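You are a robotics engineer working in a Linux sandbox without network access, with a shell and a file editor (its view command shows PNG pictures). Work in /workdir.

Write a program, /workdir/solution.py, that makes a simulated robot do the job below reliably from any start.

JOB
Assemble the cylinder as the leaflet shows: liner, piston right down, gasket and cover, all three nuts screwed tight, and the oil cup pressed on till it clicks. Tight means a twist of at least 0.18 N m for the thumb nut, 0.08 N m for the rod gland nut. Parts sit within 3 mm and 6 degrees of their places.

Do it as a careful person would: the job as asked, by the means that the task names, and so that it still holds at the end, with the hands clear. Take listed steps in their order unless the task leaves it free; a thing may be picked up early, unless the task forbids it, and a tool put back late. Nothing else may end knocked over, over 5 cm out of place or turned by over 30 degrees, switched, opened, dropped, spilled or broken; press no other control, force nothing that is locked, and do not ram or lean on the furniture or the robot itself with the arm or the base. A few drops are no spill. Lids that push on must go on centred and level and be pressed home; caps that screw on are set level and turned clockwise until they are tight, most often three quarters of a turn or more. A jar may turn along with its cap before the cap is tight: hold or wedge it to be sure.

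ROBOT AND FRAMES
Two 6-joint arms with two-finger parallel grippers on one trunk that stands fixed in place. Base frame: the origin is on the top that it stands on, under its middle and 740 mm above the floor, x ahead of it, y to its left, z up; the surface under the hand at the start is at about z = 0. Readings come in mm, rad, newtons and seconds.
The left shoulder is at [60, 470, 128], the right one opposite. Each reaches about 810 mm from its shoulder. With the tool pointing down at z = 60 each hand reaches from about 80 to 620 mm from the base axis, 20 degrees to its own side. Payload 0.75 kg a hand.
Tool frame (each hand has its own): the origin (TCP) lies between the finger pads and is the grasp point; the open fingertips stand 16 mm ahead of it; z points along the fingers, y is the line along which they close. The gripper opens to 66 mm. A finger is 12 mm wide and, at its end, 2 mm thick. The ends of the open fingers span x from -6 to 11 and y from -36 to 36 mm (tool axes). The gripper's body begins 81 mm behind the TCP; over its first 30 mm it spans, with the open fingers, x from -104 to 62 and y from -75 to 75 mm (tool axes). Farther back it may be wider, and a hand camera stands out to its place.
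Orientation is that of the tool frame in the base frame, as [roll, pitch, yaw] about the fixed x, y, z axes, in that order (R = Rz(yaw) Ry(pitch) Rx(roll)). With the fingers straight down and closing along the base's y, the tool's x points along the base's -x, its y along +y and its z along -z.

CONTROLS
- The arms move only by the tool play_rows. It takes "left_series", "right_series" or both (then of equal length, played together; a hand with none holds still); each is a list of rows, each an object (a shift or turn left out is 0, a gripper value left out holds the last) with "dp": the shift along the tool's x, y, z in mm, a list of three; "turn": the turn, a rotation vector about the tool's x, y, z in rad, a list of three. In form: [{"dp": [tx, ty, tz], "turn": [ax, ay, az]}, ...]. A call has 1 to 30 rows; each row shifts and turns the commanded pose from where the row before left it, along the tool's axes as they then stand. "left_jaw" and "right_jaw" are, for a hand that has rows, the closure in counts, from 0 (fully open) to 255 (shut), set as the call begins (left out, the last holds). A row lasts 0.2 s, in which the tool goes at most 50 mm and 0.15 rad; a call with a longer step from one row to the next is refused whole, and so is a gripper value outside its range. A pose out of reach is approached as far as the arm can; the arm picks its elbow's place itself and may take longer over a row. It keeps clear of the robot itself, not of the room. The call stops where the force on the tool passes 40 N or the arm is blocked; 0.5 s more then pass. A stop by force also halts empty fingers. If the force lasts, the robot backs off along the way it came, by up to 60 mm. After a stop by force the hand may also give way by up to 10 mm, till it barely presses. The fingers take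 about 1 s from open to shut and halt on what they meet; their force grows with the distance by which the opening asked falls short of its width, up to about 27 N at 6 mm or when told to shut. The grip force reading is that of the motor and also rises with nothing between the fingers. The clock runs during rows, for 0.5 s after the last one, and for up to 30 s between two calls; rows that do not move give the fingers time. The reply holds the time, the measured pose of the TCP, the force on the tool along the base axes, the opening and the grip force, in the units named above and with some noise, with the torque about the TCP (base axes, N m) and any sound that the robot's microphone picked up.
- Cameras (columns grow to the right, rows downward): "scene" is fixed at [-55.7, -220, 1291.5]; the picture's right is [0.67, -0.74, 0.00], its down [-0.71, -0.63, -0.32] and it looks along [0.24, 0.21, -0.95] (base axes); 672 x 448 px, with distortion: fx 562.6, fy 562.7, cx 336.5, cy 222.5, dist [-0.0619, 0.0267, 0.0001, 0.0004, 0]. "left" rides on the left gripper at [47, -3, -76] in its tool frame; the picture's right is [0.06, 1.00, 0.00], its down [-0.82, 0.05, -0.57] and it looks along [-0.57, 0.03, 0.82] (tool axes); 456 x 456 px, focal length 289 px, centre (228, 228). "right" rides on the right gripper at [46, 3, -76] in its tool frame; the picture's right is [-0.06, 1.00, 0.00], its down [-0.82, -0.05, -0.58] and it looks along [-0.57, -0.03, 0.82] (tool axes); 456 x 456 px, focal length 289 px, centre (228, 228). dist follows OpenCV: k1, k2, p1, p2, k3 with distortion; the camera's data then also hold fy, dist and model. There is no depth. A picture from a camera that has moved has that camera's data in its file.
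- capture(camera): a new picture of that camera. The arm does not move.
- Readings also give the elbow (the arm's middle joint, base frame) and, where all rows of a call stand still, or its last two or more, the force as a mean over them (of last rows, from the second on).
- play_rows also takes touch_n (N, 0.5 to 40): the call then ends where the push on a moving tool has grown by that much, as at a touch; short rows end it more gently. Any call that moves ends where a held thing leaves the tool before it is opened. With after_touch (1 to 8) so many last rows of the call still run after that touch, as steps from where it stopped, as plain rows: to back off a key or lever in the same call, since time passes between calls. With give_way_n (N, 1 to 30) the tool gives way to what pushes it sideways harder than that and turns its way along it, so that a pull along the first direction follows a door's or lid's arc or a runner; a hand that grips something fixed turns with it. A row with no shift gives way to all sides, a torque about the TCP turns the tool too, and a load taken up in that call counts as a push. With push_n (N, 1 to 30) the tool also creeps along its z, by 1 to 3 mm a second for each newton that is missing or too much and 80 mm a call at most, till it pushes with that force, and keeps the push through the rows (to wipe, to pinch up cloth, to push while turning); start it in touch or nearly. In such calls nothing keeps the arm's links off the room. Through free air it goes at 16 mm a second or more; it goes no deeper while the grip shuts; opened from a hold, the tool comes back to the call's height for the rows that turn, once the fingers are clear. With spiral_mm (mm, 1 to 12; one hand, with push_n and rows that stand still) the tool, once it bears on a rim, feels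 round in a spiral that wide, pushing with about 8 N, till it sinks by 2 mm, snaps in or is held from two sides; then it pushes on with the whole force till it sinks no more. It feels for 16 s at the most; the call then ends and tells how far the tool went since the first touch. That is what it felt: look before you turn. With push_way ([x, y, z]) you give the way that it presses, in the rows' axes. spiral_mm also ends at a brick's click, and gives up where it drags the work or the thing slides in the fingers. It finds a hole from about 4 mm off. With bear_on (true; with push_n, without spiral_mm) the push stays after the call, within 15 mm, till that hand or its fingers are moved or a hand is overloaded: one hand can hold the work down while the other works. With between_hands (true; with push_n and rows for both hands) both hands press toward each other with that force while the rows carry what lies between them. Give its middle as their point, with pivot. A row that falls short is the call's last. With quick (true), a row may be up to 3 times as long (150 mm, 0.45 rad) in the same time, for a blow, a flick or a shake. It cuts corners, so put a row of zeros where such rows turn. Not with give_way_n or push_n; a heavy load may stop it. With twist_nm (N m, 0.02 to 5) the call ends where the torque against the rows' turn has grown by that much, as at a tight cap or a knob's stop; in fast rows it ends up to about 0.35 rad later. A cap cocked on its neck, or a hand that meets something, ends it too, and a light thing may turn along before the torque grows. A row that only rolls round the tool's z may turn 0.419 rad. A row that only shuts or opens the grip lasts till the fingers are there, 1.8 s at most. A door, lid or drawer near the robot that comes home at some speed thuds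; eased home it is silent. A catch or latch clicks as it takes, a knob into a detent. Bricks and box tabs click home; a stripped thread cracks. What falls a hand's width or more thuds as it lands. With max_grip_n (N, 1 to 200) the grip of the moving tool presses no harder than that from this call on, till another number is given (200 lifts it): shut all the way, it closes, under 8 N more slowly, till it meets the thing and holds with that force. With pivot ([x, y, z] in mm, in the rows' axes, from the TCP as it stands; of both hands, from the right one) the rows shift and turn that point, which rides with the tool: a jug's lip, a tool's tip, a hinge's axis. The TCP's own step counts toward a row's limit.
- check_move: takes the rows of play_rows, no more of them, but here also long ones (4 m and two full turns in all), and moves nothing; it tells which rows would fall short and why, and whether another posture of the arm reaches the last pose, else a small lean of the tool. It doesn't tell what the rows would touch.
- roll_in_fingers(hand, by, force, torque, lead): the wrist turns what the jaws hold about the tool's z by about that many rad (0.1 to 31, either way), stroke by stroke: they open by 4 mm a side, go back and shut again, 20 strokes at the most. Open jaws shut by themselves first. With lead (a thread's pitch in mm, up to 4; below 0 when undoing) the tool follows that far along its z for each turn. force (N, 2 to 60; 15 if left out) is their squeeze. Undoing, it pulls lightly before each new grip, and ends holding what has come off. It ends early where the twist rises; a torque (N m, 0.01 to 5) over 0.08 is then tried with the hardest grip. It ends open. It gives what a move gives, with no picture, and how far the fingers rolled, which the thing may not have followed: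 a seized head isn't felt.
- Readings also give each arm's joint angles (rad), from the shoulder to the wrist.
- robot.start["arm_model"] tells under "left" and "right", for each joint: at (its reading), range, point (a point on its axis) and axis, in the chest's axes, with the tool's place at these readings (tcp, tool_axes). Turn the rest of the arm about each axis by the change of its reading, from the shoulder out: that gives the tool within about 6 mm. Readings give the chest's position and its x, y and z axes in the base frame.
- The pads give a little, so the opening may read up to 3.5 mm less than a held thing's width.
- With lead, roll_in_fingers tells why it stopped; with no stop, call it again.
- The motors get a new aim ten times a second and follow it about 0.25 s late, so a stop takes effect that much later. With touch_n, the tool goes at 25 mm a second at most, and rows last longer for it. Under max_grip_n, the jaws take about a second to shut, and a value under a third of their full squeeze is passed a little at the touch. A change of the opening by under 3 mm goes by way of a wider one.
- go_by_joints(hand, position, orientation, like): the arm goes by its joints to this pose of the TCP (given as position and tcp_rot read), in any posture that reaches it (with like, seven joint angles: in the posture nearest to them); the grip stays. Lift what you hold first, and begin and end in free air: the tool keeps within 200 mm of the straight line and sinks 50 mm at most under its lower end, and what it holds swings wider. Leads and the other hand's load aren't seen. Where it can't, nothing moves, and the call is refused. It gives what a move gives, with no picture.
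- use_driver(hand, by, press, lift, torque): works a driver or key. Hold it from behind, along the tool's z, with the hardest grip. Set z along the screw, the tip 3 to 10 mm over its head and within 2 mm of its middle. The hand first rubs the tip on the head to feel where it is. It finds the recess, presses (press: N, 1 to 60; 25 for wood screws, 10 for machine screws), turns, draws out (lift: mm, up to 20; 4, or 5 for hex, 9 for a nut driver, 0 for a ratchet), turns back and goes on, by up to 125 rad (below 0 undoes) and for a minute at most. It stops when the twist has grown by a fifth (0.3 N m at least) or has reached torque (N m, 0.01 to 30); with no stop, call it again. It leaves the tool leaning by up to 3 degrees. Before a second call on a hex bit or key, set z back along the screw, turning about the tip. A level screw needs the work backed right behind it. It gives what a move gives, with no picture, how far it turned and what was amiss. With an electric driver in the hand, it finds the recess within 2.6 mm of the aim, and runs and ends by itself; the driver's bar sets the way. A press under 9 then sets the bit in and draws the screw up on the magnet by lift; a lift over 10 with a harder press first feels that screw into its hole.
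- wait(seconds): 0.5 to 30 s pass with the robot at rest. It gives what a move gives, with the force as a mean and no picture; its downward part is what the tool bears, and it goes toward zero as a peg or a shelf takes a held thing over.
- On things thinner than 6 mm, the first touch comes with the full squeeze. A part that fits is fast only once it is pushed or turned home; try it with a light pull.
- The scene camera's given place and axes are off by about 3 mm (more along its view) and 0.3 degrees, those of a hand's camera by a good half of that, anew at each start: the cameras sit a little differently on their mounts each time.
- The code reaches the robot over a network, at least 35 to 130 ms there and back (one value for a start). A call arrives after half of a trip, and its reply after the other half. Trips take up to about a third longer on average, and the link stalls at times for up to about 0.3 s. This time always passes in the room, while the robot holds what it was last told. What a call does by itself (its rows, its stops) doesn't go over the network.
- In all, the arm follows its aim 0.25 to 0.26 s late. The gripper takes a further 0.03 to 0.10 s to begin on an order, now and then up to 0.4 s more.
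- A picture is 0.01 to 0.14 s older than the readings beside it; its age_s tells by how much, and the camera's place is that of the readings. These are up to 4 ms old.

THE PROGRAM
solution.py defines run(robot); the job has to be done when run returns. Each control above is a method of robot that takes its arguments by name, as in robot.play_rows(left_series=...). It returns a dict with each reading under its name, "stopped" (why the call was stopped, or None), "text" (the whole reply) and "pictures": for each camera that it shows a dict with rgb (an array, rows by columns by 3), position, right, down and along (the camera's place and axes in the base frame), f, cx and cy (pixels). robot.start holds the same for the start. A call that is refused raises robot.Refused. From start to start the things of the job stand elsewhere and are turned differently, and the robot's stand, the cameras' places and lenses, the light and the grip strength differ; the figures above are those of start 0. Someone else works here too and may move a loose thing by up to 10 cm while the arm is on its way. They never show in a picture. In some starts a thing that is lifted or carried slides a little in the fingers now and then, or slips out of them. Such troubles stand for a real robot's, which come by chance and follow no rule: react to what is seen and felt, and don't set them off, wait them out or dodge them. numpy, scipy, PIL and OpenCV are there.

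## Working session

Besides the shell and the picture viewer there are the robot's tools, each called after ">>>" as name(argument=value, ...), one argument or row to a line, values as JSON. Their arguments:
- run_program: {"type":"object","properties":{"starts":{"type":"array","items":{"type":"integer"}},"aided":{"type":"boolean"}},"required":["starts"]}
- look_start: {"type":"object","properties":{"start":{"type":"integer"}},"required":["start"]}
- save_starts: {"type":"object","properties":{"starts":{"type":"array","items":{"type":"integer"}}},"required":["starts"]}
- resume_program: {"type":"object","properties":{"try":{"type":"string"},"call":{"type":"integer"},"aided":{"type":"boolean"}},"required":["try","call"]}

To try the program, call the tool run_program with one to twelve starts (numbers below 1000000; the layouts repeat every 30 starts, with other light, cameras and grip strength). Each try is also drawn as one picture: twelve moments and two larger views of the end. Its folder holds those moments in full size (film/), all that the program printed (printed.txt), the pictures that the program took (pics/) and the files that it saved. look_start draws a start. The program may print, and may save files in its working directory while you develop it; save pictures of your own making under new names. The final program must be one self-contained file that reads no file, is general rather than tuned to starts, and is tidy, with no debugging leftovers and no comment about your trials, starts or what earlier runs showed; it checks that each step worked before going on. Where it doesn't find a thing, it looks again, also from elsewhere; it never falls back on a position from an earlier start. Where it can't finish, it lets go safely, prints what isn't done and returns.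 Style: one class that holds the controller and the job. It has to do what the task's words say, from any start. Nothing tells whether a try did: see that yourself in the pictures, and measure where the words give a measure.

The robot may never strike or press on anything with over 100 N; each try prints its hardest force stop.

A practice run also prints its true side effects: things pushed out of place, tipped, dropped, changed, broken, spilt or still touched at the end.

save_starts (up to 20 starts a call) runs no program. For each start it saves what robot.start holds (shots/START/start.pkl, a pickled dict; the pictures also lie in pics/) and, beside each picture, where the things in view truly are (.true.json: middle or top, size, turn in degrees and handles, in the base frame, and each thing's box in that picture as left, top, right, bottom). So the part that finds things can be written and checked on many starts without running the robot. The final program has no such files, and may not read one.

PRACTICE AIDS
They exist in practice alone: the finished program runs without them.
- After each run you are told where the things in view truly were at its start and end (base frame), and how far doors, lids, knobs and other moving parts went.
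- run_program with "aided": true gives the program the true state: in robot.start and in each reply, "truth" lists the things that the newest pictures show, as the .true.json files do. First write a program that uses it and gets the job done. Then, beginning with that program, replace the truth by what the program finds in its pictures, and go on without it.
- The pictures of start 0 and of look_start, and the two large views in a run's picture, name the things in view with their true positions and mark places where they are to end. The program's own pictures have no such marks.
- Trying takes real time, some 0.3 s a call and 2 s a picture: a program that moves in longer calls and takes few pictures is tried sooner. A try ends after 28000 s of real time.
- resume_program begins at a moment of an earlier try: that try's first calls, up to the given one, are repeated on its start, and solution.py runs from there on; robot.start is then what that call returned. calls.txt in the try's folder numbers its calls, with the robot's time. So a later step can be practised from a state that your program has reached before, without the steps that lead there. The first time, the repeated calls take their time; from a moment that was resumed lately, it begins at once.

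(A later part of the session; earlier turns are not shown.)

>>> run_program(
  starts=[1044,1045,1046,1047,1048,1049],
)

```text
start 1044: the program ran to its end; ended at 1146 s after 894 calls; force stops 0; side effects: none; picture: runs/039_start1044/film.png
truly, at the start (base frame, mm): cylinder liner middle [138.0, 174.0, 37.0], turned -109.0 degrees; piston middle [303.0, 209.0, 59.0], turned -112.0 degrees; cover gasket middle [145.0, 315.0, 22.0], turned -90.0 degrees; cylinder cover middle [245.0, 370.0, 22.0], turned 168.0 degrees; thumb nut middle [179.0, -74.0, 22.0], turned 47.0 degrees; thumb nut middle [203.0, -150.0, 22.0], turned -58.0 degrees; rod gland nut middle [323.0, -61.0, 12.0], turned 172.0 degrees; oil cup middle [344.0, -146.0, 17.0], turned -15.0 degrees; leaflet middle [457.0, 58.0, 133.0], turned -91.0 degrees; cylinder casting middle [185.0, 70.0, 53.0], turned -90.0 degrees; cylinder board middle [200.0, 70.0, 11.0], turned -90.0 degrees
truly, at the end (base frame, mm): piston middle [185.0, 70.0, 73.0], turned -142.0 degrees; cover gasket middle [185.0, 70.0, 80.0], turned -90.0 degrees; cylinder cover middle [185.0, 70.0, 93.0], turned 90.0 degrees; thumb nut middle [185.0, 110.0, 100.0], turned 174.0 degrees; thumb nut middle [185.0, 30.0, 100.0], turned 86.0 degrees; rod gland nut middle [185.0, 70.0, 107.0], turned 170.0 degrees; oil cup middle [142.0, 70.0, 73.0], turned 72.0 degrees; cylinder casting middle [185.0, 70.0, 53.0], turned -90.0 degrees; cylinder board middle [200.0, 70.0, 11.0], turned -90.0 degrees; leaflet middle [457.0, 58.0, 133.0], turned -91.0 degrees
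The cylinder is assembled.

start 1045: the program ran to its end; ended at 1269 s after 931 calls; force stops 0; side effects: none; picture: runs/039_start1045/film.png
truly, at the start (base frame, mm): cylinder liner middle [240.0, 205.0, 37.0], turned -88.0 degrees; piston middle [364.0, 193.0, 59.0], turned -42.0 degrees; cover gasket middle [245.0, 315.0, 22.0], turned -90.0 degrees; cylinder cover middle [402.0, 335.0, 22.0], turned -155.0 degrees; thumb nut middle [224.0, -89.0, 22.0], turned -142.0 degrees; thumb nut middle [280.0, -206.0, 22.0], turned -49.0 degrees; rod gland nut middle [407.0, -29.0, 17.0], turned 154.0 degrees; oil cup middle [302.0, -126.0, 25.0], turned -180.0 degrees; cylinder casting middle [285.0, 70.0, 53.0], turned -90.0 degrees; cylinder board middle [300.0, 70.0, 11.0], turned -90.0 degrees; leaflet middle [566.0, 61.0, 133.0], turned -90.0 degrees
truly, at the end (base frame, mm): piston middle [286.0, 70.0, 73.0], turned -57.0 degrees; cover gasket middle [285.0, 71.0, 80.0], turned -90.0 degrees; cylinder cover middle [285.0, 70.0, 93.0], turned 90.0 degrees; thumb nut middle [285.0, 111.0, 100.0], turned 19.0 degrees; thumb nut middle [285.0, 31.0, 100.0], turned -164.0 degrees; rod gland nut middle [285.0, 70.0, 107.0], turned -10.0 degrees; oil cup middle [242.0, 71.0, 73.0], turned 27.0 degrees; cylinder casting middle [285.0, 71.0, 53.0], turned -90.0 degrees; cylinder board middle [300.0, 70.0, 11.0], turned -90.0 degrees
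Setback: the arm was stopped on its way: stopped in row 18 (right hand): the held thing left the tool; the commanded pose is now the measured one.
Setback: the oil cup is not where it was.
The cylinder is assembled.

start 1046: the program ran to its end; ended at 999 s after 756 calls; force stops 0; side effects: none; picture: runs/039_start1046/film.png
truly, at the start (base frame, mm): cylinder liner middle [140.0, 105.0, 37.0], turned -88.0 degrees; piston middle [286.0, 49.0, 59.0], turned -173.0 degrees; cover gasket middle [145.0, 215.0, 22.0], turned -90.0 degrees; cylinder cover middle [281.0, 221.0, 22.0], turned 1.0 degrees; thumb nut middle [117.0, -129.0, 22.0], turned -176.0 degrees; thumb nut middle [153.0, -206.0, 22.0], turned -167.0 degrees; rod gland nut middle [183.0, -153.0, 17.0], turned 33.0 degrees; oil cup middle [193.0, -200.0, 25.0], turned -172.0 degrees; leaflet middle [457.0, -62.0, 133.0], turned -95.0 degrees; cylinder casting middle [185.0, -30.0, 53.0], turned -90.0 degrees; cylinder board middle [200.0, -30.0, 11.0], turned -90.0 degrees
truly, at the end (base frame, mm): piston middle [185.0, -31.0, 73.0], turned 171.0 degrees; cover gasket middle [185.0, -30.0, 80.0], turned -90.0 degrees; cylinder cover middle [186.0, -30.0, 93.0], turned -90.0 degrees; thumb nut middle [185.0, 10.0, 100.0], turned -46.0 degrees; thumb nut middle [185.0, -70.0, 100.0], turned -39.0 degrees; rod gland nut middle [186.0, -30.0, 107.0], turned 123.0 degrees; oil cup middle [142.0, -29.0, 73.0], turned 127.0 degrees; leaflet middle [457.0, -62.0, 133.0], turned -95.0 degrees
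Setback: the thumb nut is not where it was.
The cylinder is assembled.

start 1047: the program ran to its end; ended at 1104 s after 834 calls; force stops 0; side effects: none; picture: runs/039_start1047/film.png
truly, at the start (base frame, mm): cylinder liner middle [213.0, 184.0, 37.0], turned -9.0 degrees; piston middle [334.0, 200.0, 59.0], turned 121.0 degrees; cover gasket middle [195.0, 315.0, 22.0], turned -90.0 degrees; cylinder cover middle [333.0, 293.0, 22.0], turned -124.0 degrees; thumb nut middle [235.0, -26.0, 22.0], turned 169.0 degrees; thumb nut middle [201.0, -169.0, 22.0], turned -78.0 degrees; rod gland nut middle [328.0, -93.0, 17.0], turned 179.0 degrees; oil cup middle [295.0, -221.0, 25.0], turned -131.0 degrees; leaflet middle [505.0, 119.0, 133.0], turned -92.0 degrees; cylinder casting middle [235.0, 70.0, 53.0], turned -90.0 degrees; cylinder board middle [250.0, 70.0, 11.0], turned -90.0 degrees
truly, at the end (base frame, mm): piston middle [235.0, 69.0, 73.0], turned 106.0 degrees; cover gasket middle [235.0, 69.0, 80.0], turned -90.0 degrees; cylinder cover middle [234.0, 69.0, 93.0], turned -90.0 degrees; thumb nut middle [235.0, 109.0, 100.0], turned -62.0 degrees; thumb nut middle [235.0, 29.0, 100.0], turned 62.0 degrees; rod gland nut middle [234.0, 69.0, 107.0], turned 14.0 degrees; oil cup middle [192.0, 70.0, 73.0], turned 86.0 degrees; cylinder casting middle [235.0, 69.0, 53.0], turned -90.0 degrees; leaflet middle [505.0, 119.0, 133.0], turned -92.0 degrees; cylinder board middle [250.0, 70.0, 11.0], turned -90.0 degrees
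Setback: the oil cup is not where it was.
The cylinder is assembled.

start 1048: the program ran to its end; ended at 1213 s after 826 calls; force stops 0; side effects: none; picture: runs/039_start1048/film.png
truly, at the start (base frame, mm): cylinder liner middle [205.0, 205.0, 37.0], turned 152.0 degrees; piston middle [413.0, 152.0, 36.0], turned -107.0 degrees; cover gasket middle [195.0, 315.0, 22.0], turned -90.0 degrees; cylinder cover middle [378.0, 296.0, 18.0], turned 82.0 degrees; thumb nut middle [220.0, -41.0, 22.0], turned -178.0 degrees; thumb nut middle [180.0, -179.0, 22.0], turned -19.0 degrees; rod gland nut middle [359.0, -106.0, 17.0], turned -30.0 degrees; oil cup middle [241.0, -199.0, 25.0], turned 95.0 degrees; cylinder casting middle [235.0, 70.0, 53.0], turned -90.0 degrees; cylinder board middle [250.0, 70.0, 11.0], turned -90.0 degrees; leaflet middle [525.0, 70.0, 133.0], turned -90.0 degrees
truly, at the end (base frame, mm): piston middle [235.0, 70.0, 73.0], turned -95.0 degrees; cover gasket middle [235.0, 70.0, 80.0], turned -90.0 degrees; cylinder cover middle [235.0, 70.0, 93.0], turned 89.0 degrees; thumb nut middle [235.0, 110.0, 100.0], turned -31.0 degrees; thumb nut middle [235.0, 30.0, 100.0], turned 103.0 degrees; rod gland nut middle [235.0, 70.0, 107.0], turned 165.0 degrees; oil cup middle [192.0, 70.0, 73.0], turned -144.0 degrees; cylinder casting middle [235.0, 70.0, 53.0], turned -90.0 degrees; cylinder board middle [250.0, 70.0, 11.0], turned -90.0 degrees
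Setback: the arm was stopped on its way: stopped in row 1 (left hand): the held thing left the tool; the commanded pose is now the measured one.
Setback: the arm was stopped on its way: stopped in row 9 (left hand): the held thing left the tool; the commanded pose is now the measured one.
The cylinder is assembled.

start 1049: the program ran to its end; ended at 1020 s after 757 calls; force stops 0; side effects: none; picture: runs/039_start1049/film.png
truly, at the start (base frame, mm): cylinder liner middle [189.0, 116.0, 37.0], turned -122.0 degrees; piston middle [299.0, 122.0, 59.0], turned -81.0 degrees; cover gasket middle [145.0, 215.0, 22.0], turned -90.0 degrees; cylinder cover middle [306.0, 224.0, 22.0], turned 9.0 degrees; thumb nut middle [164.0, -170.0, 22.0], turned 169.0 degrees; thumb nut middle [193.0, -324.0, 22.0], turned 32.0 degrees; rod gland nut middle [275.0, -134.0, 17.0], turned 115.0 degrees; oil cup middle [280.0, -196.0, 25.0], turned -25.0 degrees; leaflet middle [475.0, -30.0, 133.0], turned -90.0 degrees; cylinder casting middle [185.0, -30.0, 53.0], turned -90.0 degrees; cylinder board middle [200.0, -30.0, 11.0], turned -90.0 degrees
truly, at the end (base frame, mm): piston middle [185.0, -30.0, 73.0], turned -96.0 degrees; cover gasket middle [185.0, -30.0, 80.0], turned -90.0 degrees; cylinder cover middle [185.0, -30.0, 93.0], turned -90.0 degrees; thumb nut middle [185.0, 10.0, 100.0], turned -56.0 degrees; thumb nut middle [185.0, -70.0, 100.0], turned -176.0 degrees; rod gland nut middle [185.0, -30.0, 107.0], turned -79.0 degrees; oil cup middle [142.0, -30.0, 73.0], turned 110.0 degrees
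Setback: the cover is not in the fingers.
Setback: the thumb nut is not where it was.
The cylinder is assembled.
```

```bash
cd /workdir
P=$(ls runs/03[789]_start*/printed.txt)
echo "tries $(echo $P | wc -w); assembled $(grep -l 'is assembled' $P | wc -l)"
for k in 'left the tool' 'not in the fingers' 'left the tool\|not in the fingers' 'not where it was' 'Setback'; do echo "$k: $(cat $P | grep -c "$k") times in $(grep -l "$k" $P | wc -l) tries"; done
for d in runs/03[789]_start*; do cmp -s $d/solution.py solution.py || echo "differs $d"; done
grep -n "open(\|pickle\|truth\|^class \|^import\|^from\|print(" solution.py; awk 'length>120' solution.py | wc -l
```

```text
tries 30; assembled 30
left the tool: 7 times in 5 tries
not in the fingers: 6 times in 5 tries
left the tool\|not in the fingers: 13 times in 8 tries
not where it was: 9 times in 9 tries
Setback: 22 times in 14 tries
7:import itertools
8:from types import SimpleNamespace as Record
10:import cv2
11:import numpy as np
12:from scipy.sparse.csgraph import dijkstra
13:from scipy.spatial import ConvexHull
14:from scipy.spatial.transform import Rotation
781:class CylinderAssembly:
1655:                print(f"Setback: {trouble}.")
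1669:        print("Not done: " + ", ".join(left) + "." if left else "The cylinder is assembled.")
0
```

View /workdir/runs/039_start1048/film.png

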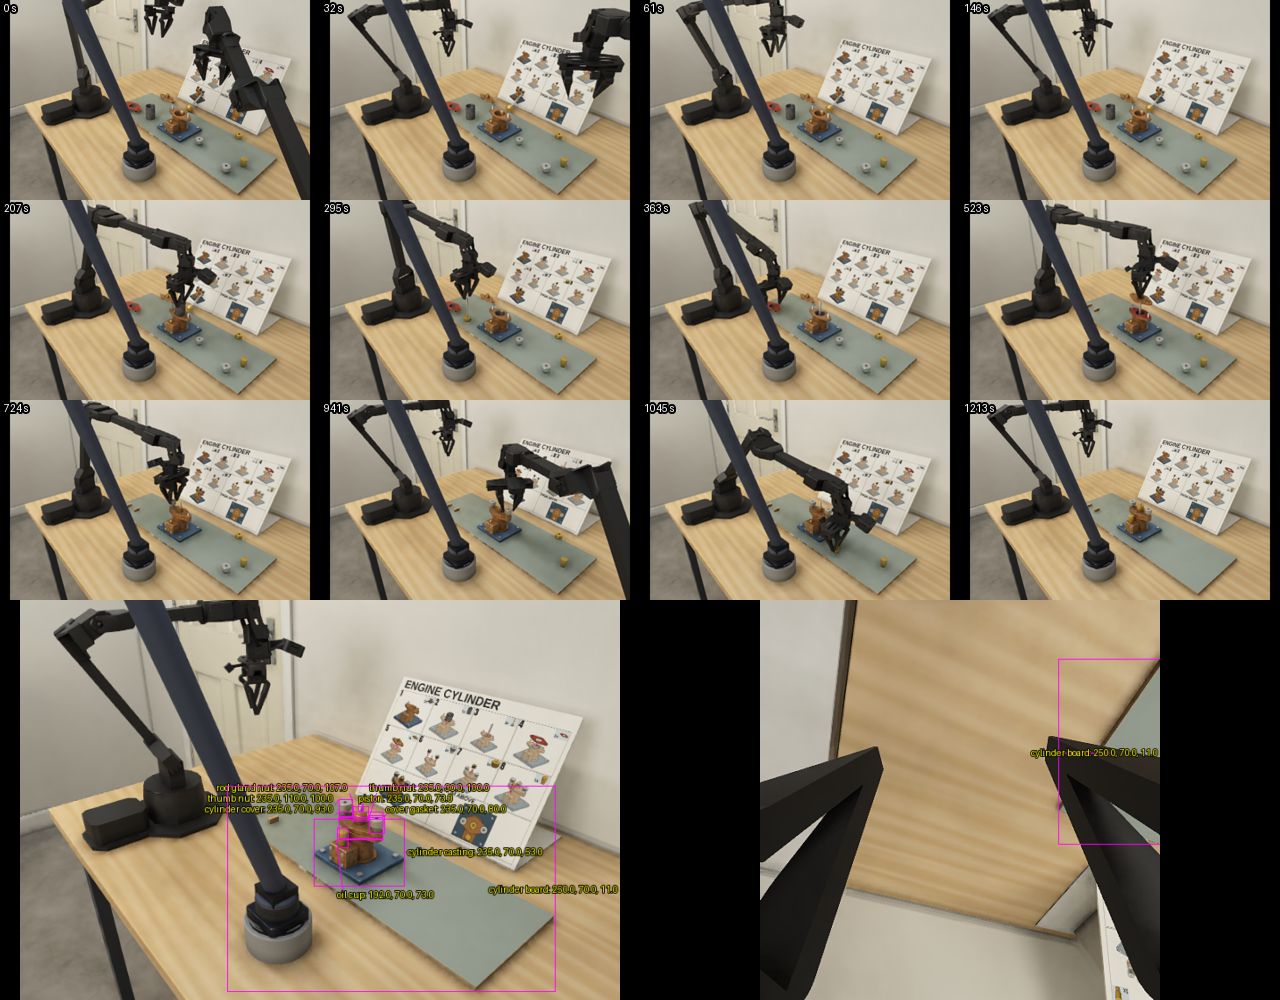

